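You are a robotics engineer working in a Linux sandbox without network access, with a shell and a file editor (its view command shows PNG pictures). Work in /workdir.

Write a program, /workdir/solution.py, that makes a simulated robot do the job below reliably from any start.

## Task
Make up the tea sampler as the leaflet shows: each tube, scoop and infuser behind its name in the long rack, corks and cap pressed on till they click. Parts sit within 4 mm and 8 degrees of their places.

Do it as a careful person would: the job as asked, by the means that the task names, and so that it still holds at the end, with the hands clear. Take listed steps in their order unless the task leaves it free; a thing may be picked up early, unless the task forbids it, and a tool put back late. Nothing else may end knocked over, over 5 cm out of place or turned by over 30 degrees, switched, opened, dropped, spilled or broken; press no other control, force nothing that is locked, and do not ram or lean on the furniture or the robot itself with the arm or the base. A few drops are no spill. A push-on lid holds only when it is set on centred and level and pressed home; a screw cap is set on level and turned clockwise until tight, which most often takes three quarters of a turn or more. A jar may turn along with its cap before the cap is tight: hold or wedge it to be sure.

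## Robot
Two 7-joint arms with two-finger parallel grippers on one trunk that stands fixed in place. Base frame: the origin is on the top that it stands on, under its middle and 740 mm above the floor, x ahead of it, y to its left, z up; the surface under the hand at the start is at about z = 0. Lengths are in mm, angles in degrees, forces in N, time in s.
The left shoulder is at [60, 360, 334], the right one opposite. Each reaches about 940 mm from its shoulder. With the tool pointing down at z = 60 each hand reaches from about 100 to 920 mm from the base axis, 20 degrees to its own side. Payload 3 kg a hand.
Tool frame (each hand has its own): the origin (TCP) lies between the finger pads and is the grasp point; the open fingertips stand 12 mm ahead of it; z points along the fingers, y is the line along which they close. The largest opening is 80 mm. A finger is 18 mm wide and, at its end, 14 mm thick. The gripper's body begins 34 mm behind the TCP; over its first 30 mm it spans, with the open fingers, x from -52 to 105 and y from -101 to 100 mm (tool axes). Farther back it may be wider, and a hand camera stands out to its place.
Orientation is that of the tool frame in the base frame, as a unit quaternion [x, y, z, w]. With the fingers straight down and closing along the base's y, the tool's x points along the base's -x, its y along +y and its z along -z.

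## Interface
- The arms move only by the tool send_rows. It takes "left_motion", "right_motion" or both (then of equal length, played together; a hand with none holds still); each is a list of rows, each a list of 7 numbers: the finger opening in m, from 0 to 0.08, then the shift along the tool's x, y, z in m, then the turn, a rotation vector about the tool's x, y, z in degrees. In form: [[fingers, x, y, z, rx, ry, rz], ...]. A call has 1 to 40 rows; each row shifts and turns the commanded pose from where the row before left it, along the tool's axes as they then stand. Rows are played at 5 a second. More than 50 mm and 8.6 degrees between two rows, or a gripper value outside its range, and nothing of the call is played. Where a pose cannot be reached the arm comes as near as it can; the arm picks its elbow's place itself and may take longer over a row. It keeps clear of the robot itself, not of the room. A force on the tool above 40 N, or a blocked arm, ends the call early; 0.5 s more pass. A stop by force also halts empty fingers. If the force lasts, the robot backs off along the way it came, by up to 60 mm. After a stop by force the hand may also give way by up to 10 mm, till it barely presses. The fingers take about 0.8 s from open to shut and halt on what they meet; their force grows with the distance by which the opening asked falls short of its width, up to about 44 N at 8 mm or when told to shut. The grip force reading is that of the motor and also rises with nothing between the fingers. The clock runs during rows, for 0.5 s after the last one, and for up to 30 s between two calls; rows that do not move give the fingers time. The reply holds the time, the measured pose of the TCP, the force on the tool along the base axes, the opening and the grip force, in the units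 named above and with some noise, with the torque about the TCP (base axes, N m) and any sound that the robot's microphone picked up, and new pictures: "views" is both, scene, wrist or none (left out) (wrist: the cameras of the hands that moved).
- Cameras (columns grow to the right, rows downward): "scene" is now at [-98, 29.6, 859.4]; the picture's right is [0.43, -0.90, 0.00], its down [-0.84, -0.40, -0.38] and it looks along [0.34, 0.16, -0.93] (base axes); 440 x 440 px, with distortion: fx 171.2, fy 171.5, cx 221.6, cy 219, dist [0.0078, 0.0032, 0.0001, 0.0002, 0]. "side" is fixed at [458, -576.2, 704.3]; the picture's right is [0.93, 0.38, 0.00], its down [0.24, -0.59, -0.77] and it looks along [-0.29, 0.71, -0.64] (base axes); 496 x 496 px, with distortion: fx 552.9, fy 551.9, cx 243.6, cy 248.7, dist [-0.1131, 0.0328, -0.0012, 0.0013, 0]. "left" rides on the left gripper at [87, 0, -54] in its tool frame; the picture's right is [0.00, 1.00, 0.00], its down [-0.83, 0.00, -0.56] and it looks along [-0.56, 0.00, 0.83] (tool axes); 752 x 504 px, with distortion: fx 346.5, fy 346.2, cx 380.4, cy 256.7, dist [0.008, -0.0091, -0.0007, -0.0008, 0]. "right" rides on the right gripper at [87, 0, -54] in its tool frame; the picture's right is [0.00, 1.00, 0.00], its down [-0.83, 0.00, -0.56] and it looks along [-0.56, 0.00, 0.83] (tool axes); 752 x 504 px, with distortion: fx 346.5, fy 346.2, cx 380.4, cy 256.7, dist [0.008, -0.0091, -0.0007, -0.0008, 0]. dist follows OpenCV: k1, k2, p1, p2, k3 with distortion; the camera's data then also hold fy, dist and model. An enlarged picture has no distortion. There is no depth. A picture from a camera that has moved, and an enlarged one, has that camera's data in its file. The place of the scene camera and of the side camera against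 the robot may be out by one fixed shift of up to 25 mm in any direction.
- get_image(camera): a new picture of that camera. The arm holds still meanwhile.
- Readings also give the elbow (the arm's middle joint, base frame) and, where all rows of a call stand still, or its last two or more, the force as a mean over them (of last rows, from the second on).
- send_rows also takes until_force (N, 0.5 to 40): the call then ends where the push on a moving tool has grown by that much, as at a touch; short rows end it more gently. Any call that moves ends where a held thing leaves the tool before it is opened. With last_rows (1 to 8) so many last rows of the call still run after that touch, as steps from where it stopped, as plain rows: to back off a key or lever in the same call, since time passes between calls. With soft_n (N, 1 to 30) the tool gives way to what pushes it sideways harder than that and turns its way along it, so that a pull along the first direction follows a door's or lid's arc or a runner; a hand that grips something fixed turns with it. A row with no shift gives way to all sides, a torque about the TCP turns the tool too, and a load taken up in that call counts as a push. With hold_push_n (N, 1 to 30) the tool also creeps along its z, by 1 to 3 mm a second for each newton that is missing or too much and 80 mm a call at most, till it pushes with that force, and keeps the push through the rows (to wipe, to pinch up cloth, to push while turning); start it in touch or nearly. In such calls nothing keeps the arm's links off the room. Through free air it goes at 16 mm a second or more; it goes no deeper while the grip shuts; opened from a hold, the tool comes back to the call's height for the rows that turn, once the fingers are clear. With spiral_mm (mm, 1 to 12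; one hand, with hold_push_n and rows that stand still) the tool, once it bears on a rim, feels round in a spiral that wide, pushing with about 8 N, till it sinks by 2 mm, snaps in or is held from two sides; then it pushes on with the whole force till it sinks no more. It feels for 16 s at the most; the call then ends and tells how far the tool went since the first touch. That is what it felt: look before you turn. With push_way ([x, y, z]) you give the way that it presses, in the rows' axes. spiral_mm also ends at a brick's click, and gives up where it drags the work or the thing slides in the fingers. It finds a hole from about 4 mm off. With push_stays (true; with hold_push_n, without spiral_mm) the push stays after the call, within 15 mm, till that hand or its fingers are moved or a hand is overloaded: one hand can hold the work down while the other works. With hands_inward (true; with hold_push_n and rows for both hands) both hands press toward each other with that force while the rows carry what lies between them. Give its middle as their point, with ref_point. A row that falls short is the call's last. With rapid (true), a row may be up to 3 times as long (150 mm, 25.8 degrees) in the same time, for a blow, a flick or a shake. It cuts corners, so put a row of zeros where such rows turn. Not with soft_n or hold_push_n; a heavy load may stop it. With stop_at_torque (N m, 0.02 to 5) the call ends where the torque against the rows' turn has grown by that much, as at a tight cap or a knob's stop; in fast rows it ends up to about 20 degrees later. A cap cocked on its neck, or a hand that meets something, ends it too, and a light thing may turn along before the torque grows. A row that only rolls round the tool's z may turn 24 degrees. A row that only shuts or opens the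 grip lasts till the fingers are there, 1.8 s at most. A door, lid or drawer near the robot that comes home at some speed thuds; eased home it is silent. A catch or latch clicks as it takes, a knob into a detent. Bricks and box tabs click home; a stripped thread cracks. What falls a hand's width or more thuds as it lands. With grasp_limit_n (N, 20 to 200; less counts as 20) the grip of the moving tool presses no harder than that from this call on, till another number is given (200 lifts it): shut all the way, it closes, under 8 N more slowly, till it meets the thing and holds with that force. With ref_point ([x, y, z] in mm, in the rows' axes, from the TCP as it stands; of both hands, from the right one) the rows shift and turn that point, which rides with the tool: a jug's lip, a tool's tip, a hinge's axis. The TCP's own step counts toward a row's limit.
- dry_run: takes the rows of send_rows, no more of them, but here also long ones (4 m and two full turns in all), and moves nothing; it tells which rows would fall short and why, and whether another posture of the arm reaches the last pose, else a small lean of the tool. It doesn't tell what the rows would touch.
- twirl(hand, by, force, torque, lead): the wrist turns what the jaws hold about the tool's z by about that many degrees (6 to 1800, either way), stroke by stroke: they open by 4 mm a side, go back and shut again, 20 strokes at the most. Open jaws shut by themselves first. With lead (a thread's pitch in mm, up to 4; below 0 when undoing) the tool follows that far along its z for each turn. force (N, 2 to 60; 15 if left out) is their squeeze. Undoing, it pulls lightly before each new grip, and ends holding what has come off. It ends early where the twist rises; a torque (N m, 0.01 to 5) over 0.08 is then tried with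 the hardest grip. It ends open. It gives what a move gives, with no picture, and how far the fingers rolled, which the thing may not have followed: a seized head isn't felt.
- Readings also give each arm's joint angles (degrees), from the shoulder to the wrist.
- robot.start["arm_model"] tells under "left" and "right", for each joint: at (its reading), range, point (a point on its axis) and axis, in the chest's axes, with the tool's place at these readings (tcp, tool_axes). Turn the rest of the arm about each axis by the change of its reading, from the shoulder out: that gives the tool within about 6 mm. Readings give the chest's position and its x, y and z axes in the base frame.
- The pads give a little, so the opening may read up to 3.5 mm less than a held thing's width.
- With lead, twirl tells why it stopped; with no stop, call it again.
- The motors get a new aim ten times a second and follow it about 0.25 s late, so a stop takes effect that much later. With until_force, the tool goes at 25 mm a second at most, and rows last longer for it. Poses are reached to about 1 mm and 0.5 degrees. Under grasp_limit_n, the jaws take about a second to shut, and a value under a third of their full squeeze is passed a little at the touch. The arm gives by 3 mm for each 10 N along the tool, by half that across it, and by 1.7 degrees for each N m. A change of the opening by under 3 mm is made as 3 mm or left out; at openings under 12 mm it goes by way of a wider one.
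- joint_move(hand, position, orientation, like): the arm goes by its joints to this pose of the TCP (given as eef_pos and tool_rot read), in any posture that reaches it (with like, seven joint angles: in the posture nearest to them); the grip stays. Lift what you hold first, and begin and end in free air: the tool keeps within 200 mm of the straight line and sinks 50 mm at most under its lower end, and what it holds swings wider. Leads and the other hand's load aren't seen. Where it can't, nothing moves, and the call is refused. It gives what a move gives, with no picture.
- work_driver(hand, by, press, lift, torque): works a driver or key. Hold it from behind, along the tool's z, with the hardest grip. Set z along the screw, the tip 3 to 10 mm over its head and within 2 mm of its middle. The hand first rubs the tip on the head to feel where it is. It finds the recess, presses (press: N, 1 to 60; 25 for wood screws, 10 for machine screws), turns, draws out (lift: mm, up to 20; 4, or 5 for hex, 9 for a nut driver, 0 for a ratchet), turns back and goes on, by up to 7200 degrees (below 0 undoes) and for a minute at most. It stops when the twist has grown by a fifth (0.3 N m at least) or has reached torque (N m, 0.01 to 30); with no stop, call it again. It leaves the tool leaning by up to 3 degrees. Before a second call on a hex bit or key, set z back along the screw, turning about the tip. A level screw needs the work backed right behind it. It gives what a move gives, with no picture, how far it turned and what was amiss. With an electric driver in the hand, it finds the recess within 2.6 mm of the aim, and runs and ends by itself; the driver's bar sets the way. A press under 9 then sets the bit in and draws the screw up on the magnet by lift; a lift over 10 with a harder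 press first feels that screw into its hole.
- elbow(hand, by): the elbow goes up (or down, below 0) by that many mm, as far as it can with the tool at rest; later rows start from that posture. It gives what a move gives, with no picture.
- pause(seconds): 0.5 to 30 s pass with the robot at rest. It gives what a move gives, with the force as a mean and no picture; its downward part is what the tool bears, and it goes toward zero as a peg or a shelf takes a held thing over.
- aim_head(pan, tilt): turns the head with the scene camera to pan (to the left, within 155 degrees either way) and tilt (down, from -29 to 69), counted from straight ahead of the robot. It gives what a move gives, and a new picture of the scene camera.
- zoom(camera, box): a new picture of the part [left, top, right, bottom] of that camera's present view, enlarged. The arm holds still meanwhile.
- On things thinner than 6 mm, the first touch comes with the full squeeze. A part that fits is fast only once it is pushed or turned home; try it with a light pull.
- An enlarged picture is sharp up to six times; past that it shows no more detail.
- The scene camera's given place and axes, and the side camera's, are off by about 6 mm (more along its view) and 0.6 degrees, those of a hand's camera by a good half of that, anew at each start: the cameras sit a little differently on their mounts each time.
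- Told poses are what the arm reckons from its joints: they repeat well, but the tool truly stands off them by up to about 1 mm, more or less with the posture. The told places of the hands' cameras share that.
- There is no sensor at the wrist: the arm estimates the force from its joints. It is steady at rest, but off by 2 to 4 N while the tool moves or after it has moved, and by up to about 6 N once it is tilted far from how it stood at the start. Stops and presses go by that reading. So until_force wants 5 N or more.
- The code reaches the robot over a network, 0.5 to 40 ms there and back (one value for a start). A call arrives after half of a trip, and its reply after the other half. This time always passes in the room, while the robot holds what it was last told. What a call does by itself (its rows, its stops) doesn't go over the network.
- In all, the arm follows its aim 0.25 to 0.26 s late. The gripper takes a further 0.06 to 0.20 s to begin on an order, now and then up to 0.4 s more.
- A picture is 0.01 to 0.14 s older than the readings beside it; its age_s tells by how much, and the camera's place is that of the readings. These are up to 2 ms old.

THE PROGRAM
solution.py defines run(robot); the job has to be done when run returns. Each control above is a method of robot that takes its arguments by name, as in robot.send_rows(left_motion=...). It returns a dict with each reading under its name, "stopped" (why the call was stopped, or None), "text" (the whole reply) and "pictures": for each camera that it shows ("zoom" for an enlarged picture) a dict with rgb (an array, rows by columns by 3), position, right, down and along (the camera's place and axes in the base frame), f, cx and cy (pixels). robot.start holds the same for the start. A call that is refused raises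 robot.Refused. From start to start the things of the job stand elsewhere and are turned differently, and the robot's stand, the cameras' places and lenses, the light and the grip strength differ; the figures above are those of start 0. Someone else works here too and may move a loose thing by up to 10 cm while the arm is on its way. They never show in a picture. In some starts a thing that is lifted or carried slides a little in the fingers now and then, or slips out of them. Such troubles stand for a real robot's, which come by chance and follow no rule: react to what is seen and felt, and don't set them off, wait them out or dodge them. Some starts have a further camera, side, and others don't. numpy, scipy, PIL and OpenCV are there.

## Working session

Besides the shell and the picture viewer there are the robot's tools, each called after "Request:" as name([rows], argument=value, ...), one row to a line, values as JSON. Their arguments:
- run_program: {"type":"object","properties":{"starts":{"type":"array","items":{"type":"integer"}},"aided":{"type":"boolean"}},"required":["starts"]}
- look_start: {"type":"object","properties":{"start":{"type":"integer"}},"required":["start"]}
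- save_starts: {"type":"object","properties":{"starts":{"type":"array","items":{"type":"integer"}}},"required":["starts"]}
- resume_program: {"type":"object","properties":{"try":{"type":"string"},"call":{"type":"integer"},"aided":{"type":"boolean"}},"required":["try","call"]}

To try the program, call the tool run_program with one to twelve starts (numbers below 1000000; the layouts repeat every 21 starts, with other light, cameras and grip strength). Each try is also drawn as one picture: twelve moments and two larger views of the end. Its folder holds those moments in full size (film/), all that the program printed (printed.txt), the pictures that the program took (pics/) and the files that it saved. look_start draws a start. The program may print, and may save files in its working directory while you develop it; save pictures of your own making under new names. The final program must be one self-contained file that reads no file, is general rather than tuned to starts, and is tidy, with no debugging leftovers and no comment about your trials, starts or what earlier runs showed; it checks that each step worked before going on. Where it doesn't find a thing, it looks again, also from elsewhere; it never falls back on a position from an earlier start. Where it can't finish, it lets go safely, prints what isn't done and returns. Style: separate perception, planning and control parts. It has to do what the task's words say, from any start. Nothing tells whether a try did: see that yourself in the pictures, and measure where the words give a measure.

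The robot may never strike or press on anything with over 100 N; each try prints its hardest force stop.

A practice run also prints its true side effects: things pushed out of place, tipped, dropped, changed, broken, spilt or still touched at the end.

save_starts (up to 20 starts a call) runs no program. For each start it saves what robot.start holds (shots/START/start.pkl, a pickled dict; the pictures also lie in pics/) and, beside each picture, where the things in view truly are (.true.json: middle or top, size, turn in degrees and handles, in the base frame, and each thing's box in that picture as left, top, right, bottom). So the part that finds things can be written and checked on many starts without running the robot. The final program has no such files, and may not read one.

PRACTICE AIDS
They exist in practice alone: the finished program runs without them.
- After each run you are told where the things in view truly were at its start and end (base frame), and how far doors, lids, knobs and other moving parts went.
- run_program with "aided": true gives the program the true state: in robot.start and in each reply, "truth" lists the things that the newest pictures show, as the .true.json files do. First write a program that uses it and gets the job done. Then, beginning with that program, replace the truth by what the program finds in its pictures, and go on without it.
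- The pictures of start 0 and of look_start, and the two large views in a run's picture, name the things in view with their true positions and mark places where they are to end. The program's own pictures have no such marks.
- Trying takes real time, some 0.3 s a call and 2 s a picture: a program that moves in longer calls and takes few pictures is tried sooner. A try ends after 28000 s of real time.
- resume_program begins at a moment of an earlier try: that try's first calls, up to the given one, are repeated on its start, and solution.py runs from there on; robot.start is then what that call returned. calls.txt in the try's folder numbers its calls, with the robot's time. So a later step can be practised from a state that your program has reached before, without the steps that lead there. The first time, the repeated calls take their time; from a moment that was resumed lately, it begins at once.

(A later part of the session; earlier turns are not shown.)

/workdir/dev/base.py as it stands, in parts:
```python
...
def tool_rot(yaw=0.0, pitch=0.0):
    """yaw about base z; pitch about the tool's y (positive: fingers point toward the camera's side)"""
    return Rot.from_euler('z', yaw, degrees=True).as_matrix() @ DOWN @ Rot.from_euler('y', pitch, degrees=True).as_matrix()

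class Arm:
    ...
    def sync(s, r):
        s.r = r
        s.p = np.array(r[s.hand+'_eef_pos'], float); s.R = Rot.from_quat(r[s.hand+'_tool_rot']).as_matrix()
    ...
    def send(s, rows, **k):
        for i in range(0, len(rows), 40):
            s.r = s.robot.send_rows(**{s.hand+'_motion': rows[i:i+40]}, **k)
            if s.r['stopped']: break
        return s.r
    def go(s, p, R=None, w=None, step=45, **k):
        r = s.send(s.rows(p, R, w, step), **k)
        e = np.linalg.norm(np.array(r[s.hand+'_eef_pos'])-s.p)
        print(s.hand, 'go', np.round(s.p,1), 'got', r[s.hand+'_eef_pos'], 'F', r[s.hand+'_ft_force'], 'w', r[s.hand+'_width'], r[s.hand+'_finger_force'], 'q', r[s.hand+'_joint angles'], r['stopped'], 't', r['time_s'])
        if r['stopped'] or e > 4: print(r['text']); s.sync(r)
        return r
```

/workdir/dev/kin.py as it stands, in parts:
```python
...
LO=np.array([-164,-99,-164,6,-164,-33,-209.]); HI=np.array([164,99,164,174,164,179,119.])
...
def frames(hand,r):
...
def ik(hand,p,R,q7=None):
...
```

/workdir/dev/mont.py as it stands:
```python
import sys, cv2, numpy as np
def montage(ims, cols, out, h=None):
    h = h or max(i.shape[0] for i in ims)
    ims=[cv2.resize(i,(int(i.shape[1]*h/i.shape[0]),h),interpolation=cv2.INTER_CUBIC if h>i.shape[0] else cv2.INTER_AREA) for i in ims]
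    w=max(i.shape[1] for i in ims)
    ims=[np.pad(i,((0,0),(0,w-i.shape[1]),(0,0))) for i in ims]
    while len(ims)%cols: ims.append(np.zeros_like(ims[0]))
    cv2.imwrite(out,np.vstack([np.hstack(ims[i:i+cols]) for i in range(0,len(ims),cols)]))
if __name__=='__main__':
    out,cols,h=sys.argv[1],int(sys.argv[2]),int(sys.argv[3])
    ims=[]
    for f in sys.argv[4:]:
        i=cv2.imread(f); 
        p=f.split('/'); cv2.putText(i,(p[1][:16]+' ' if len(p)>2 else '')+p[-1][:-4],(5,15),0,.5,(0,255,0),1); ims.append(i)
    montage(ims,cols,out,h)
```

```bash
cd /workdir; cat >> dev/base.py <<'E'
CAM=np.array([87,0,-54.])
def cam_pose(target, yaw, off, dist):
    """camera looks at target toward azimuth yaw, off degrees from straight down"""
    R=tool_rot(yaw, 34.3-off); a=R@np.array([-.563,0,.826])
    return np.array(target)-a*dist-R@CAM, R
def jmove(A,p,R,like=None):
    Q=ik(A.hand,p,R)
    if not len(Q): print('no ik',p); return None
    cur=np.array(A.robot_last()[A.hand+'_joint angles'])
    c=(((Q-(LO+HI)/2)/(HI-LO)*2)**6).sum(1)+np.abs(Q-cur).max(1)/200+(frames(A.hand,Q)[:,3,2,3]<420)*3
    q=Q[np.argmin(c)] if like is None else like
    try: r=A.robot.joint_move(hand=A.hand,position=[float(x) for x in p],orientation=[float(x) for x in Rot.from_matrix(R).as_quat()],like=[float(x) for x in q])
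    except A.robot.Refused as e: print('refused',e); return None
    print(A.hand,'jm',np.round(p),'got',r[A.hand+'_eef_pos'],'want',np.round(q),'q',r[A.hand+'_joint angles'],r['stopped'],r['time_s'])
    A.sync(r); return r
Arm.robot_last=lambda s:s.r
E
cat dev/kin.py dev/base.py > solution.py; cat >> solution.py <<'E'
def run(robot):
    L, R = Arm(robot,'left'), Arm(robot,'right')
    shot=lambda A,box=None: robot.zoom(camera=A.hand,box=box) if box else robot.get_image(camera=A.hand)
    full=[0,0,752,504]
    R.go([480,-200,340])
    L.go([400,200,330])
    jmove(R,*cam_pose([400,200,400],90,85,380)); shot(R,[176,52,576,352])
    L.go([400,200,330],tool_rot(-90)); shot(R,[176,52,576,352])
    L.go([400,200,330],tool_rot(-90),w=0); L.send([[0,0,0,0,0,0,0]]*4); shot(L); L.go([400,200,330],tool_rot(-90),w=80)
    L.go([400,560,330],tool_rot(0))
    # mast
    jmove(R,*cam_pose([0,0,100],170,60,420)); shot(R)
    jmove(R,*cam_pose([0,0,100],120,60,330)); shot(R)
    # right stand
    jmove(R,*cam_pose([300,-140,60],90,60,260)); shot(R,[226,130,526,330])
    jmove(R,*cam_pose([300,-140,40],0,0,250)); shot(R,[176,100,576,370])
    # cork
    jmove(R,*cam_pose([177,88,14],90,65,230)); shot(R,[316,216,442,300])
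    # rack
    jmove(R,*cam_pose([308,224,40],0,0,260)); shot(R); shot(R,[80,190,380,330]); shot(R,[380,190,680,330])
    # leaflet
    jmove(R,*cam_pose([520,200,70],0,40,280)); shot(R); shot(R,[130,130,480,364])
    R.go([450,-200,340],tool_rot(0))
    jmove(L,*cam_pose([406,539,80],90,65,250)); shot(L,[276,170,476,330])
    jmove(L,*cam_pose([406,539,80],0,10,230)); shot(L,[276,170,476,330])
E
```

```text
(no output)
```

Request:
run_program(starts=[2])

```text
start 2: the program ran to its end; ended at 50 s after 32 calls; force stops 0; side effects: none; picture: runs/004_start2/film.png
truly, at the start (base frame, mm): sampler rack middle [308.0, 224.0, 21.0], turned -87.0 degrees; mint tube middle [273.0, -127.0, 56.0], turned -123.0 degrees; rose tube middle [334.0, 486.0, 56.0], turned -82.0 degrees; chamomile tube middle [332.0, -193.0, 56.0], turned -99.0 degrees; lavender tube middle [343.0, 602.0, 56.0], turned -108.0 degrees; marigold tube middle [265.0, -184.0, 56.0], turned -75.0 degrees; cornflower tube middle [411.0, 597.0, 56.0], turned -84.0 degrees; rosehip tube middle [338.0, 544.0, 56.0], turned -97.0 degrees; cinnamon tube middle [280.0, -69.0, 56.0], turned -114.0 degrees; tea scoop middle [406.0, 539.0, 60.0], turned -94.0 degrees; stick infuser middle [340.0, -136.0, 56.0], turned -98.0 degrees; cork stopper middle [153.0, 448.0, 14.0], turned -68.0 degrees; cork stopper middle [173.0, 193.0, 14.0], turned 37.0 degrees; cork stopper middle [399.0, 270.0, 14.0], turned 31.0 degrees; cork stopper middle [418.0, 187.0, 14.0], turned 15.0 degrees; cork stopper middle [177.0, 88.0, 14.0], turned -143.0 degrees
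truly, at the end (base frame, mm): sampler rack middle [308.0, 224.0, 21.0], turned -87.0 degrees; mint tube middle [273.0, -127.0, 56.0], turned -123.0 degrees; rose tube middle [334.0, 486.0, 56.0], turned -82.0 degrees; chamomile tube middle [332.0, -193.0, 56.0], turned -99.0 degrees; lavender tube middle [343.0, 602.0, 56.0], turned -108.0 degrees; marigold tube middle [265.0, -184.0, 56.0], turned -75.0 degrees; cornflower tube middle [411.0, 597.0, 56.0], turned -84.0 degrees; rosehip tube middle [338.0, 544.0, 56.0], turned -97.0 degrees; cinnamon tube middle [280.0, -69.0, 56.0], turned -114.0 degrees; tea scoop middle [406.0, 539.0, 60.0], turned -94.0 degrees; stick infuser middle [340.0, -136.0, 56.0], turned -98.0 degrees; cork stopper middle [153.0, 448.0, 14.0], turned -68.0 degrees; cork stopper middle [173.0, 193.0, 14.0], turned 37.0 degrees; cork stopper middle [399.0, 270.0, 14.0], turned 31.0 degrees; cork stopper middle [418.0, 187.0, 14.0], turned 15.0 degrees; cork stopper middle [177.0, 88.0, 14.0], turned -143.0 degrees
right go [ 480. -200.  340.] got [480.7, -198.9, 340.0] F [-0.1, 0.3, -0.6] w 79.9 0.1 q [25.1, -17.1, -3.9, 135.9, -1.3, 61.1, 22.0] None t 2.5
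left go [400. 200. 330.] got [399.6, 199.9, 329.6] F [0.1, -0.6, -1.1] w 79.9 0.1 q [23.5, -30.5, 1.7, 149.1, 0.9, 61.4, 24.5] None t 4.4
right jm [400. -82. 466.] got [400.0, -81.4, 466.3] want [ 89. -60. -51. 147. -10.  39. -43.] q [87.8, -58.6, -50.0, 147.7, -7.9, 38.7, -44.7] None 7.6
left go [400. 200. 330.] got [399.9, 200.3, 329.6] F [0.8, 0.1, -1.4] w 79.9 0.0 q [41.2, -31.5, -14.9, 148.9, -8.8, 62.0, -57.6] None t 10.5
left go [400. 200. 330.] got [399.9, 200.3, 329.6] F [0.7, 0.1, -1.3] w 0.0 28.4 q [41.2, -31.5, -14.9, 148.9, -8.8, 62.0, -57.5] None t 12.1
left go [400. 200. 330.] got [399.8, 200.3, 329.6] F [0.7, 0.2, -1.3] w 79.7 0.0 q [41.2, -31.5, -14.9, 148.9, -8.8, 62.0, -57.5] None t 14.9
left go [400. 560. 330.] got [399.5, 560.4, 329.4] F [0.1, -0.6, -1.2] w 79.7 0.0 q [1.9, -31.0, -30.1, 145.7, -16.5, 62.7, -16.5] None t 17.8
right jm [258. -45. 299.] got [257.6, -45.4, 299.4] want [ 109.  -39.  -57.  146.   -8.   68. -105.] q [107.2, -37.6, -55.6, 145.6, -6.7, 67.5, -106.3] None 20.0
no ik [  91.90330082 -159.18118641  254.11623435]
right jm [ 300. -263.  179.] got [299.8, -263.3, 179.0] want [  72.  -10.  -78.  156. -149.  -33.   57.] q [73.5, -10.1, -79.9, 155.6, -149.8, -32.8, 57.4] None 24.6
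right jm [ 342. -140.  196.] got [341.7, -139.7, 196.6] want [ 60.  -3. -30. 142.  16.  71.  21.] q [62.8, -2.9, -32.8, 142.1, 15.9, 71.3, 21.0] None 29.2
right jm [177. -18. 109.] got [177.5, -18.5, 109.3] want [  -6.  -26.   91.  163.  123.   30. -117.] q [-6.2, -28.0, 90.8, 163.4, 122.7, 32.1, -116.1] None 33.3
right jm [350. 224. 206.] got [349.4, 224.2, 206.1] want [ 85.  45. -41.  81.  52.  93.  35.] q [85.9, 46.4, -43.5, 80.2, 53.3, 94.6, 34.7] None 38.0
right jm [432. 200. 239.] got [431.9, 199.3, 238.8] want [ 90.  31. -38.  98.  17.  55.  47.] q [88.4, 29.7, -36.0, 98.6, 15.3, 54.4, 48.0] None 39.7
right go [ 450. -200.  340.] got [450.9, -198.9, 341.6] F [0.1, 0.8, 1.7] w 79.9 0.0 q [74.0, -32.9, -46.3, 139.4, -25.5, 66.8, 43.3] None t 43.0
left jm [406. 415. 184.] got [405.9, 415.6, 183.2] want [-66. -63.  86. 162.  48.  46.  61.] q [-66.2, -60.9, 86.0, 161.9, 45.9, 44.7, 62.4] None 47.0
left jm [423. 539. 221.] got [423.4, 539.3, 221.0] want [-67.  -3.  45. 137.  -7.  68. -19.] q [-65.9, -3.2, 43.4, 136.6, -7.8, 68.4, -18.8] None 49.6
```

```bash
cd /workdir; P=runs/004_start2/pics; ls $P/*.png | xargs -n1 basename | tr '\n' ' '; cat > dev/flip.py <<'E'
import sys,cv2; sys.path.insert(0,'dev')
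from mont import montage
out,cols,h=sys.argv[1],int(sys.argv[2]),int(sys.argv[3]); ims=[]
for f in sys.argv[4:]:
    i=cv2.imread(f)[::-1,::-1].copy(); cv2.putText(i,f.split('/')[-1][:-4],(5,15),0,.5,(0,255,0),1); ims.append(i)
montage(ims,cols,out,h)
E
F=($(ls $P/*.png | tail -n +5)); python3 dev/flip.py v/a.png 2 500 ${F[@]:0:6}; python3 dev/flip.py v/b.png 2 500 ${F[@]:6:9}
```

```text
000_left.png 000_right.png 000_scene.png 000_side.png 005_zoom.png 007_zoom.png 011_left.png 016_right.png 017_right.png 019_zoom.png 022_zoom.png 024_zoom.png 027_right.png 028_zoom.png 029_zoom.png 031_right.png 032_zoom.png 036_zoom.png 038_zoom.png 
```

View /workdir/v/a.png

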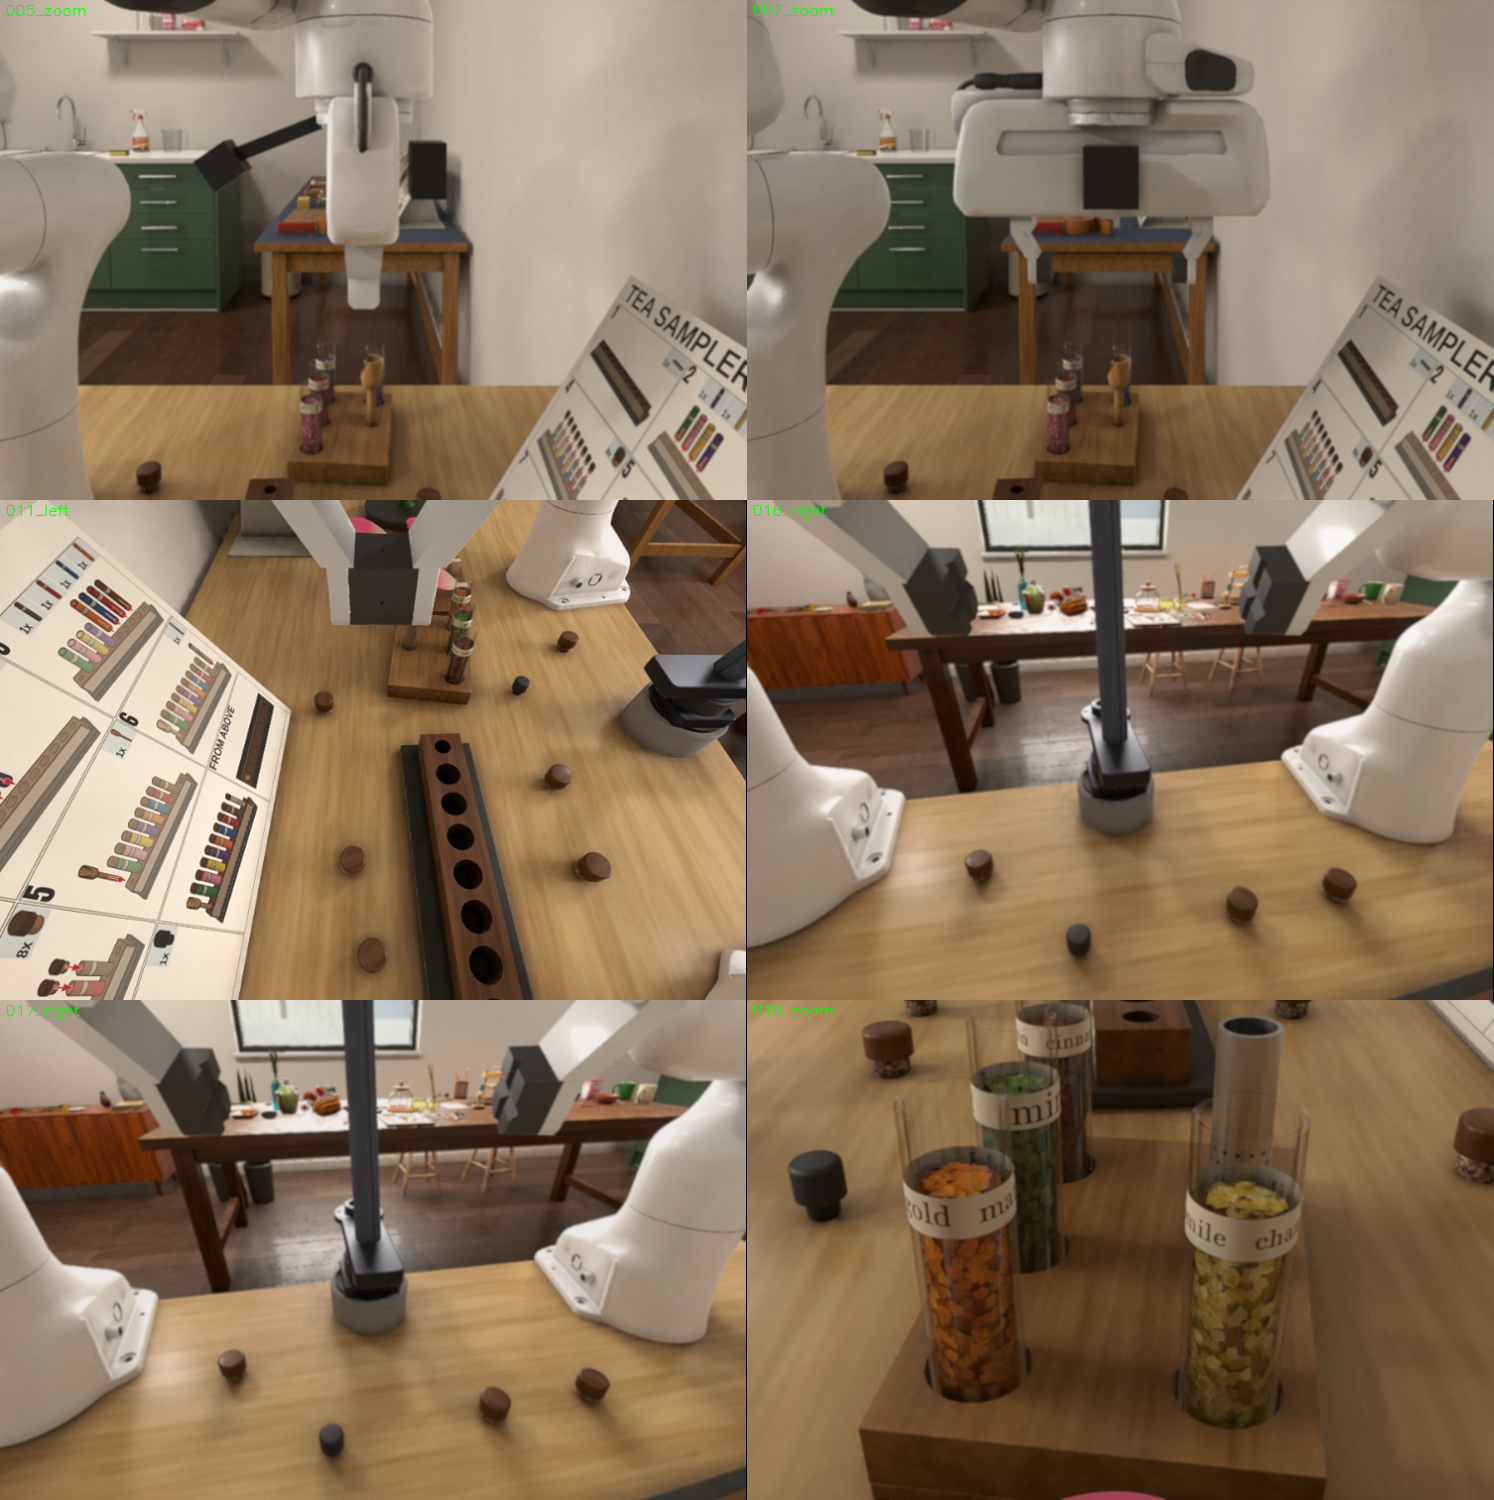

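View /workdir/v/b.png

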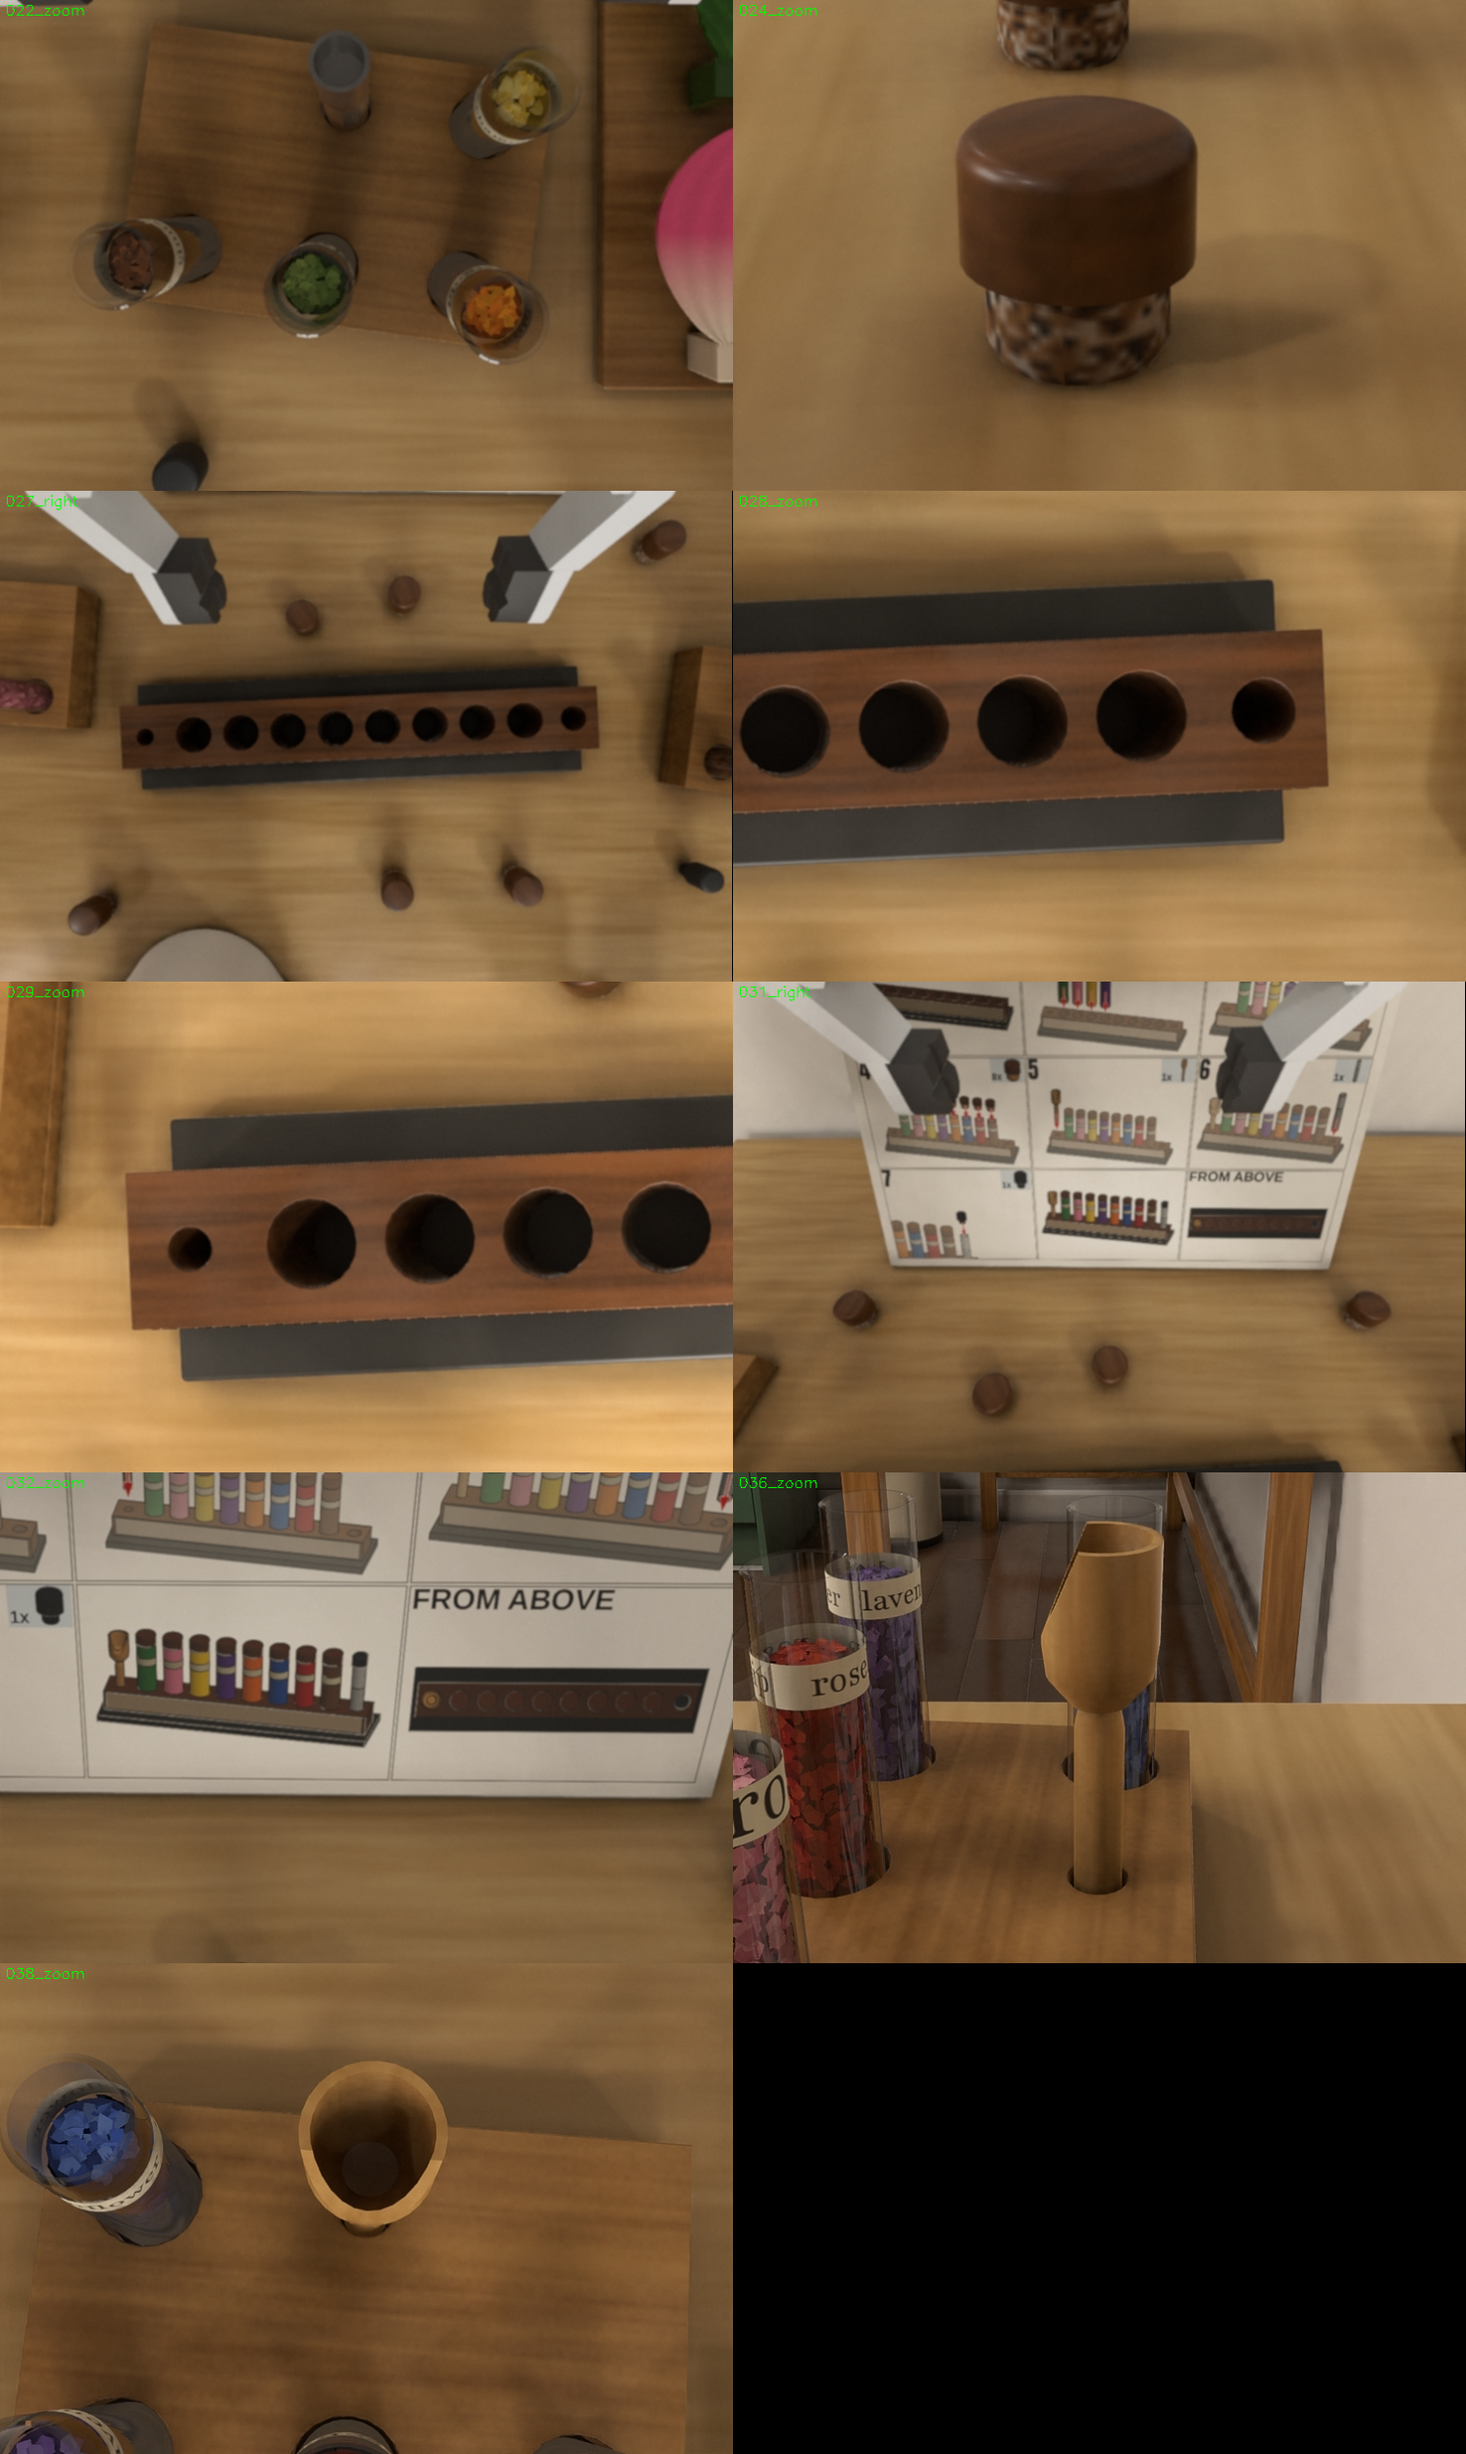

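```bash
cd /workdir; cat > dev/util.py <<'E'
import json, cv2, numpy as np
def load(f):
    f=f[:-4] if f.endswith('.png') else f
    d=json.load(open(f+'.json')); d={k:(np.array(v) if isinstance(v,list) else v) for k,v in d.items()}
    d['rgb']=cv2.imread(f+'.png')[:,:,::-1].copy(); return d
def proj(pic,P):
    d=np.asarray(P,float)-pic['position']; z=d@pic['along']; x=d@pic['right']/z; y=d@pic['down']/z
    k=pic.get('dist',np.zeros(5)); r2=x*x+y*y; g=1+k[0]*r2+k[1]*r2*r2
    xd=x*g+2*k[2]*x*y+k[3]*(r2+2*x*x); yd=y*g+k[2]*(r2+2*y*y)+2*k[3]*x*y
    return np.stack([pic['cx']+pic['f']*xd,pic['cy']+pic.get('fy',pic['f'])*yd],-1)
def ortho(pic,o,ex,ey,xr,yr,s=5,grid=10,gain=1.0):
    xs=np.arange(xr[0],xr[1],1/s); ys=np.arange(yr[1],yr[0],-1/s)
    P=np.array(o)+xs[None,:,None]*np.array(ex)+ys[:,None,None]*np.array(ey)
    uv=proj(pic,P).astype(np.float32); im=cv2.remap(pic['rgb'][:,:,::-1].copy(),uv[...,0],uv[...,1],cv2.INTER_CUBIC)
    im=np.clip(im*gain,0,255).astype(np.uint8); ov=im.copy()
    if grid:
      for x in range(int(np.ceil(xr[0]/grid))*grid,int(xr[1]),grid):
        u=int(round((x-xr[0])*s)); cv2.line(ov,(u,0),(u,im.shape[0]),(255,255,0),1); cv2.putText(im,str(x),(u-8,12),0,.35,(0,255,0),1)
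      for y in range(int(np.ceil(yr[0]/grid))*grid,int(yr[1]),grid):
        v=int(round((yr[1]-y)*s)); cv2.line(ov,(0,v),(im.shape[1],v),(255,255,0),1); cv2.putText(im,str(y),(0,v+4),0,.35,(0,255,0),1)
    return cv2.addWeighted(im,.75,ov,.25,0)
E
cat > /tmp/a.py <<'E'
import sys; sys.path.insert(0,'dev')
from util import *; from mont import montage
P='runs/004_start2/pics/'
ims=[ortho(load(P+'024_zoom'),[177,88,0],[1,0,0],[0,0,1],(-25,25),(-10,40),10,5,1.3),
ortho(load(P+'019_zoom'),[265,-184,0],[1,0,0],[0,0,1],(-30,100),(0,130),4,10,1.4),
ortho(load(P+'036_zoom'),[406,539,0],[1,0,0],[0,0,1],(-100,30),(0,130),4,10,1.2),
ortho(load(P+'005_zoom'),[400,200,330],[1,0,0],[0,0,1],(-120,80),(-30,170),2.5,20),
ortho(load(P+'007_zoom'),[400,200,330],[1,0,0],[0,0,1],(-120,120),(-30,210),2.1,20),
ortho(load(P+'016_right'),[0,0,0],[0,1,0],[0,0,1],(-150,150),(-40,260),1.7,20,1.3)]
montage(ims,3,'v/a.png',520)
# rack holes
pic=load(P+'027_right')
c,s=np.cos(np.radians(-87)),np.sin(np.radians(-87))
im=ortho(pic,[308,224,42],[c,s,0],[-s,c,0],(-200,200),(-50,50),4,0)
g=im[...,2]; m=(g<45).astype(np.uint8); m=cv2.morphologyEx(m,cv2.MORPH_OPEN,np.ones((5,5)))
n,l,st,ce=cv2.connectedComponentsWithStats(m)
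for i in np.argsort(ce[:,0]):
    if i and st[i,4]<15000: print((ce[i]/4-[200,50]).round(1), st[i,2:4]/4)
cv2.imwrite('v/b.png',ortho(pic,[308,224,42],[c,s,0],[-s,c,0],(-200,200),(-50,50),3.8,10,1.4))
E
python3 /tmp/a.py
```

```text
[-163.5   -4. ] [13.25 13.25]
[-126.8   -4. ] [27.5  26.75]
[-90.7  -3.7] [27.5  26.75]
[-54.9  -3.1] [28.  27.5]
[-22.2  33.8] [2.25 2.  ]
[-18.9  -2.9] [27.5 26.5]
[17.2 -2.6] [27. 26.]
[38.5 29. ] [1.25 1.25]
[53.2 -2.3] [26.75 26.  ]
[89.4 -1.7] [27.25 26.5 ]
[113.5  27.4] [143.25  13.75]
[125.5  -1.5] [27.5  26.25]
[132.2  31.1] [1.75 2.  ]
[162.8  -1.4] [19.25 18.5 ]
[165.   32.8] [1.25 1.25]
```

View /workdir/v/a.png

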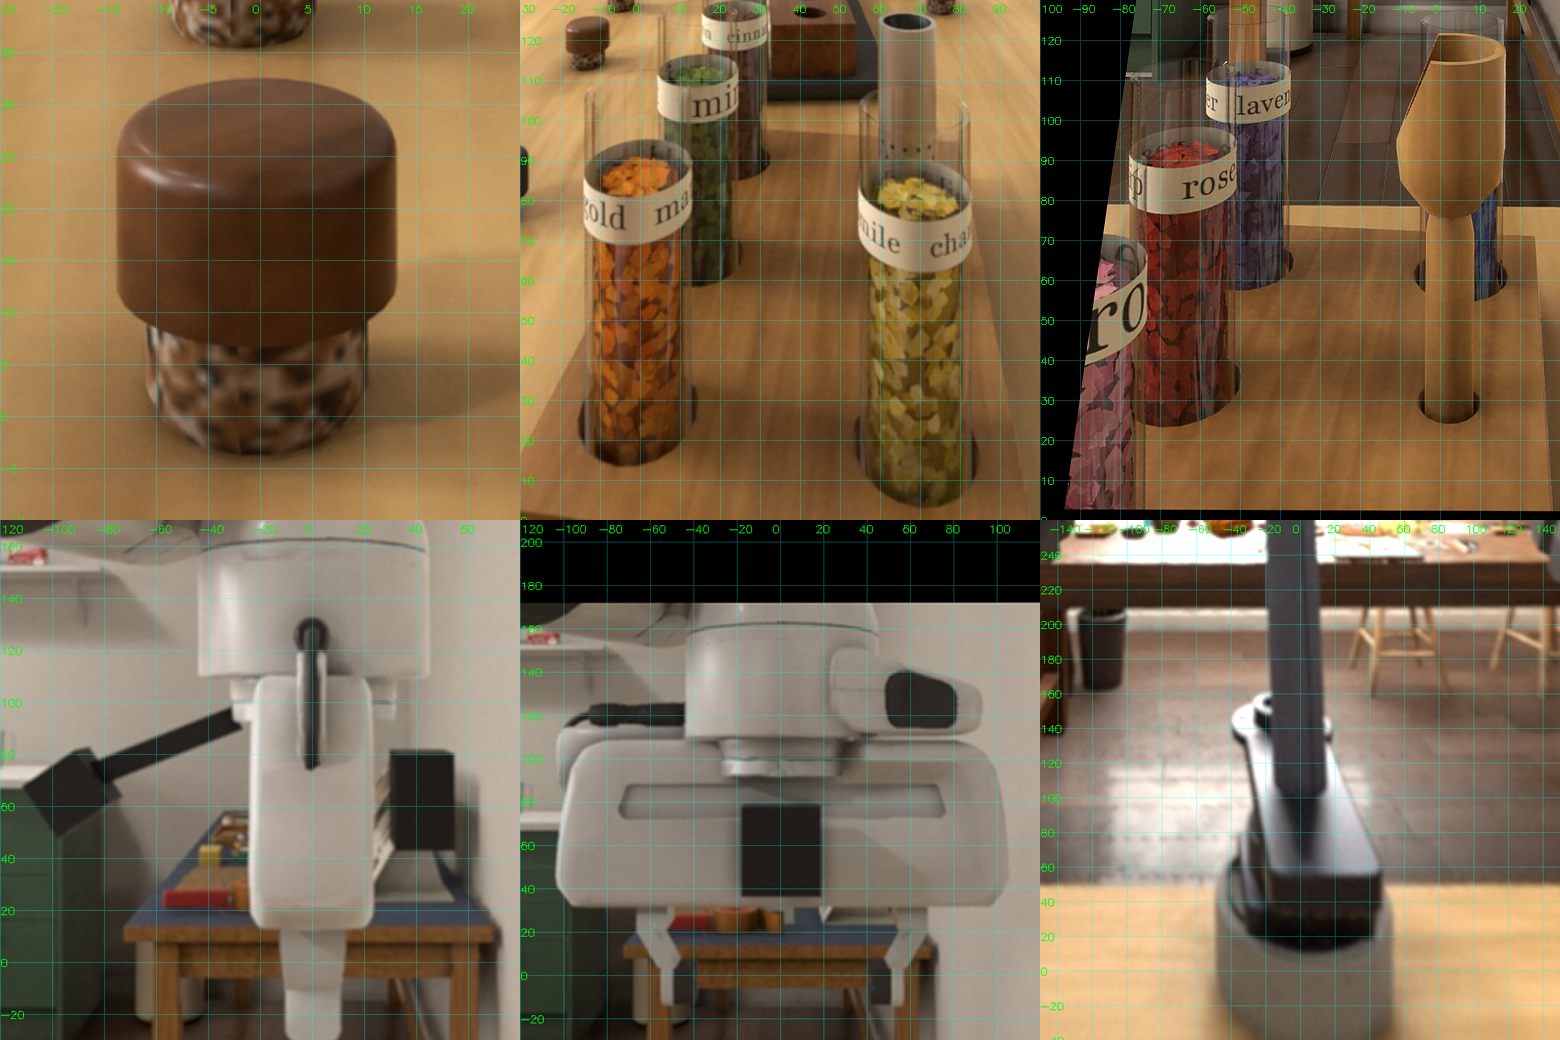

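View /workdir/v/b.png

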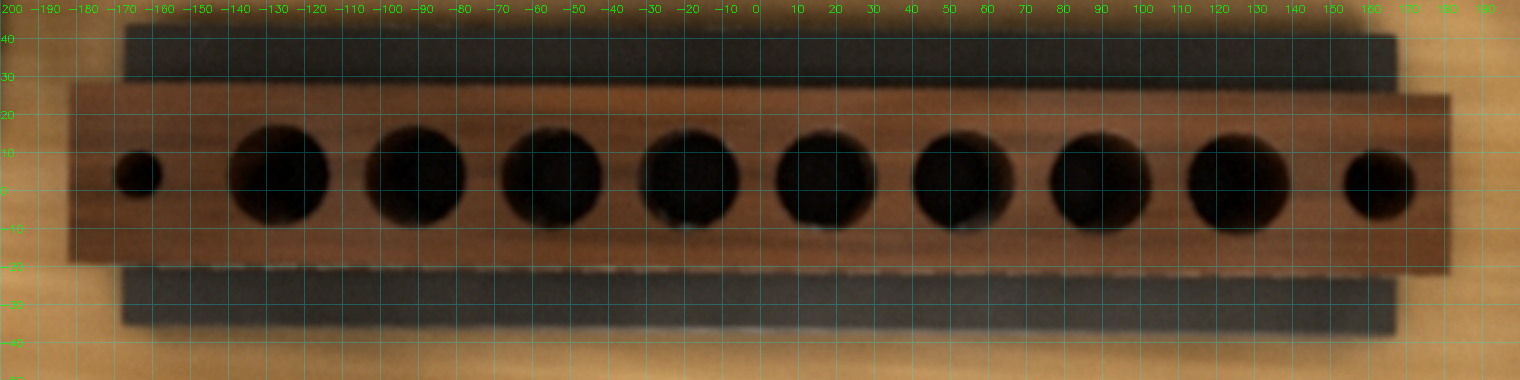

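```bash
cd /workdir; cat > /tmp/a.py <<'E'
import sys; sys.path.insert(0,'dev')
from util import *; from mont import montage
import pickle
from scipy.spatial.transform import Rotation as Rot
ims=[]
for s,h in [(0,'right'),(2,'left'),(5,'left'),(7,'right')]:
    d=pickle.load(open(f'shots/{s}/start.pkl','rb')); pic=d['pictures'][h]
    R=Rot.from_quat(d[h+'_tool_rot']).as_matrix(); p=np.array(d[h+'_eef_pos'])
    ims.append(ortho(pic,p+9*R[:,0],R[:,1],-R[:,2],(-65,-25),(-18,22),12,5,1.3))
    ims.append(ortho(pic,p+9*R[:,0],R[:,1],-R[:,2],(25,65),(-18,22),12,5,1.3))
    print(R.T@(pic['position']-p), R.T@pic['along'], R.T@pic['right'])
montage(ims,4,'v/a.png',400)
E
python3 /tmp/a.py
```

```text
[ 87.4   0.7 -53.5] [-0.5636 -0.0013  0.8261] [-1.0e-04  1.0e+00  1.4e-03]
[ 87.400732     0.33199854 -53.399268  ] [-0.56270173 -0.001128    0.82669827] [1.0000120e-04 1.0000012e+00 1.3000012e-03]
[ 86.3016274   -0.72739837 -53.4       ] [-5.61800076e-01 -5.23600076e-04  8.27300000e-01] [-1.1999996e-03  9.9999960e-01 -2.0000000e-04]
[ 86.9  -1.  -53.3] [-5.617e-01  2.000e-04  8.273e-01] [-3.e-04  1.e+00 -4.e-04]
```

View /workdir/v/a.png

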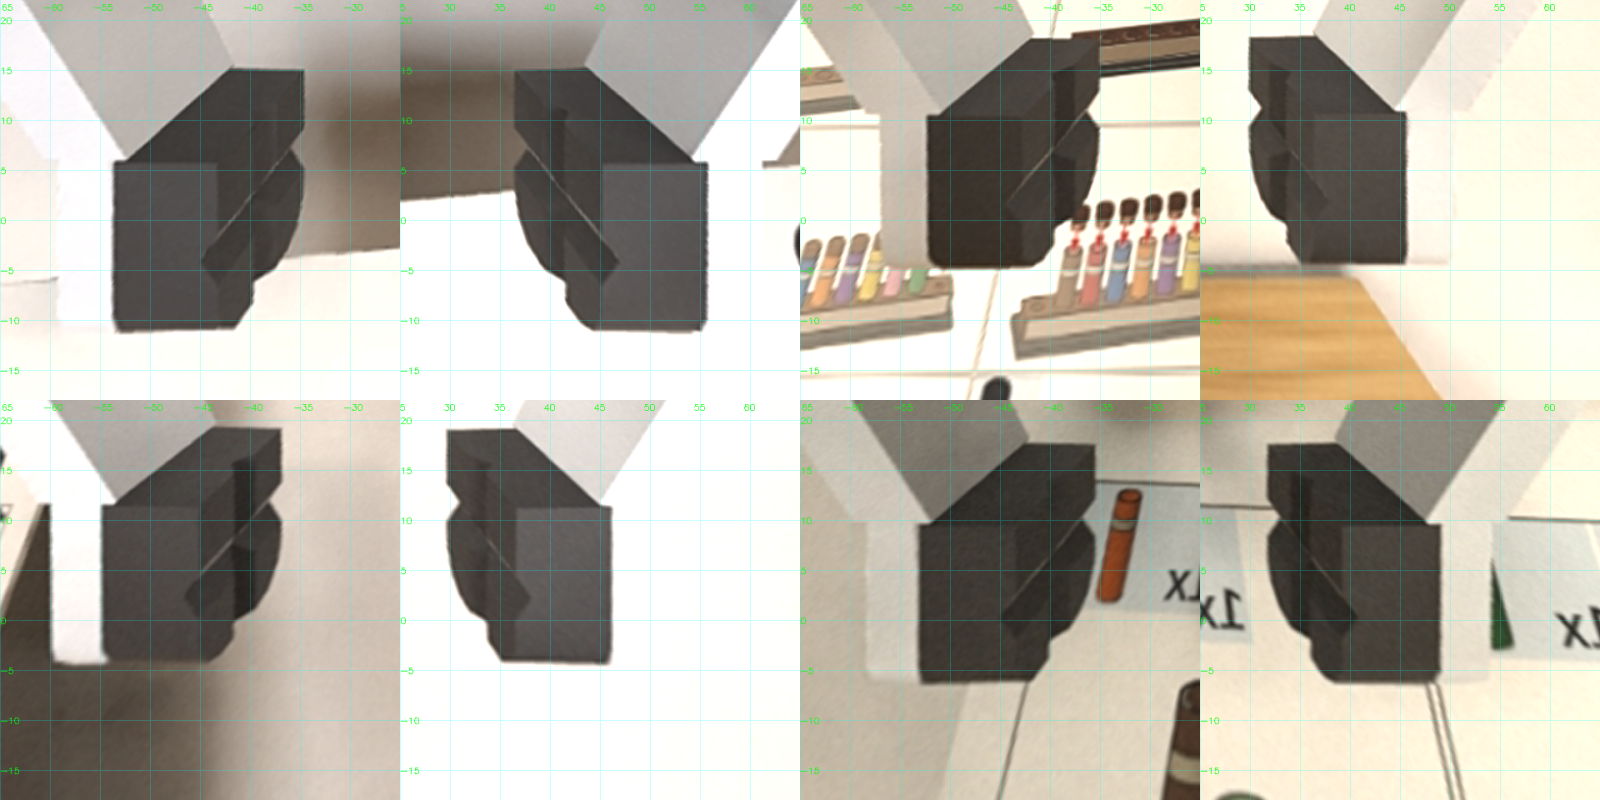

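```bash
cd /workdir; cat > /tmp/a.py <<'E'
import sys; sys.path.insert(0,'dev')
from kin import *
from base import tool_rot
np.set_printoptions(precision=1,suppress=True,linewidth=150)
SG=np.array([1,1,1,-1,1,-1,1])
def jac(h,q):
    F=frames(h,q); z=F[:7,:3,2]*SG[:,None]*(1 if h=='right' else -1); p=F[7,:3,3]
    return np.vstack([np.cross(z,p-F[:7,:3,3]).T/1000,z.T]),F[7]
def follow(h,q,p1,R1,W=np.ones(7),n=40):
    q=np.array(q,float); T=frames(h,q)[7]; p0,R0=T[:3,3],T[:3,:3]; rv=Rot.from_matrix(R1@R0.T).as_rotvec()
    for t in np.linspace(0,1,n+1)[1:]:
        p=p0+t*(np.array(p1)-p0); R=Rot.from_rotvec(rv*t).as_matrix()@R0
        for it in range(2):
            J,T=jac(h,q); e=np.r_[(p-T[:3,3])/1000,Rot.from_matrix(R@T[:3,:3].T).as_rotvec()]
            q+=np.degrees(W*(np.linalg.pinv(J*W)@e))
    return q
D=[('right',[39.4,23.4,5.1,92.2,-2.2,64.4,45.1],[350,-330,330],0,[19.5,-49.6,-12.3,160.4,-10.0,68.8,15.1]),
('right',[19.5,-49.6,-12.3,160.4,-10.0,68.8,15.1],[330,200,250],0,[44.4,18.7,21.7,107.5,-8.3,55.6,69.7]),
('right',[44.4,18.7,21.7,107.5,-8.3,55.6,69.7],[180,150,150],0,[51.2,13.8,25.1,132.5,-10.3,35.3,84.1]),
('right',[49.8,7.6,27.0,131.4,-5.2,41.9,80.4],[270,-160,170],0,[17.0,-32.4,35.7,173.6,30.8,37.7,23.0]),
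('left',[-18.8,-23.6,2.6,145.7,1.3,57.9,-17.1],[330,560,330],0,[-26.8,-39.2,-9.1,154.9,-6.1,64.0,-31.2]),
('left',[23.5,-30.5,1.7,149.1,0.9,61.4,24.5],[400,200,330],-90,[41.2,-31.5,-14.9,148.9,-8.8,62.0,-57.6]),
('left',[41.2,-31.5,-14.9,148.9,-8.8,62.0,-57.5],[400,560,330],0,[1.9,-31.0,-30.1,145.7,-16.5,62.7,-16.5]),
('right',[88.4,29.7,-36.0,98.6,15.3,54.4,48.0],[450,-200,340],0,[74.0,-32.9,-46.3,139.4,-25.5,66.8,43.3])]
for h,q,p,y,q1 in D: print(follow(h,q,p,tool_rot(y)),q1)
E
python3 /tmp/a.py
```

```text
[ 19.9 -49.9 -12.7 160.6 -10.4  69.   15.4] [19.5, -49.6, -12.3, 160.4, -10.0, 68.8, 15.1]
[ 45.2  18.3  20.7 107.9  -7.8  55.1  69.4] [44.4, 18.7, 21.7, 107.5, -8.3, 55.6, 69.7]
[ 51.1  13.8  25.2 132.5 -10.1  35.4  83.9] [51.2, 13.8, 25.1, 132.5, -10.3, 35.3, 84.1]
[ 38.4 -28.9   7.1 175.    6.2  33.8  39.5] [17.0, -32.4, 35.7, 173.6, 30.8, 37.7, 23.0]
[-27.3 -39.1  -8.6 154.8  -6.   64.1 -31.3] [-26.8, -39.2, -9.1, 154.9, -6.1, 64.0, -31.2]
[ 40.8 -31.4 -14.5 148.9  -8.5  62.  -57.6] [41.2, -31.5, -14.9, 148.9, -8.8, 62.0, -57.6]
[  1.6 -30.8 -29.6 145.6 -16.6  62.8 -16.7] [1.9, -31.0, -30.1, 145.7, -16.5, 62.7, -16.5]
[ 73.9 -33.  -46.4 139.6 -25.4  66.8  43.2] [74.0, -32.9, -46.3, 139.4, -25.5, 66.8, 43.3]
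```

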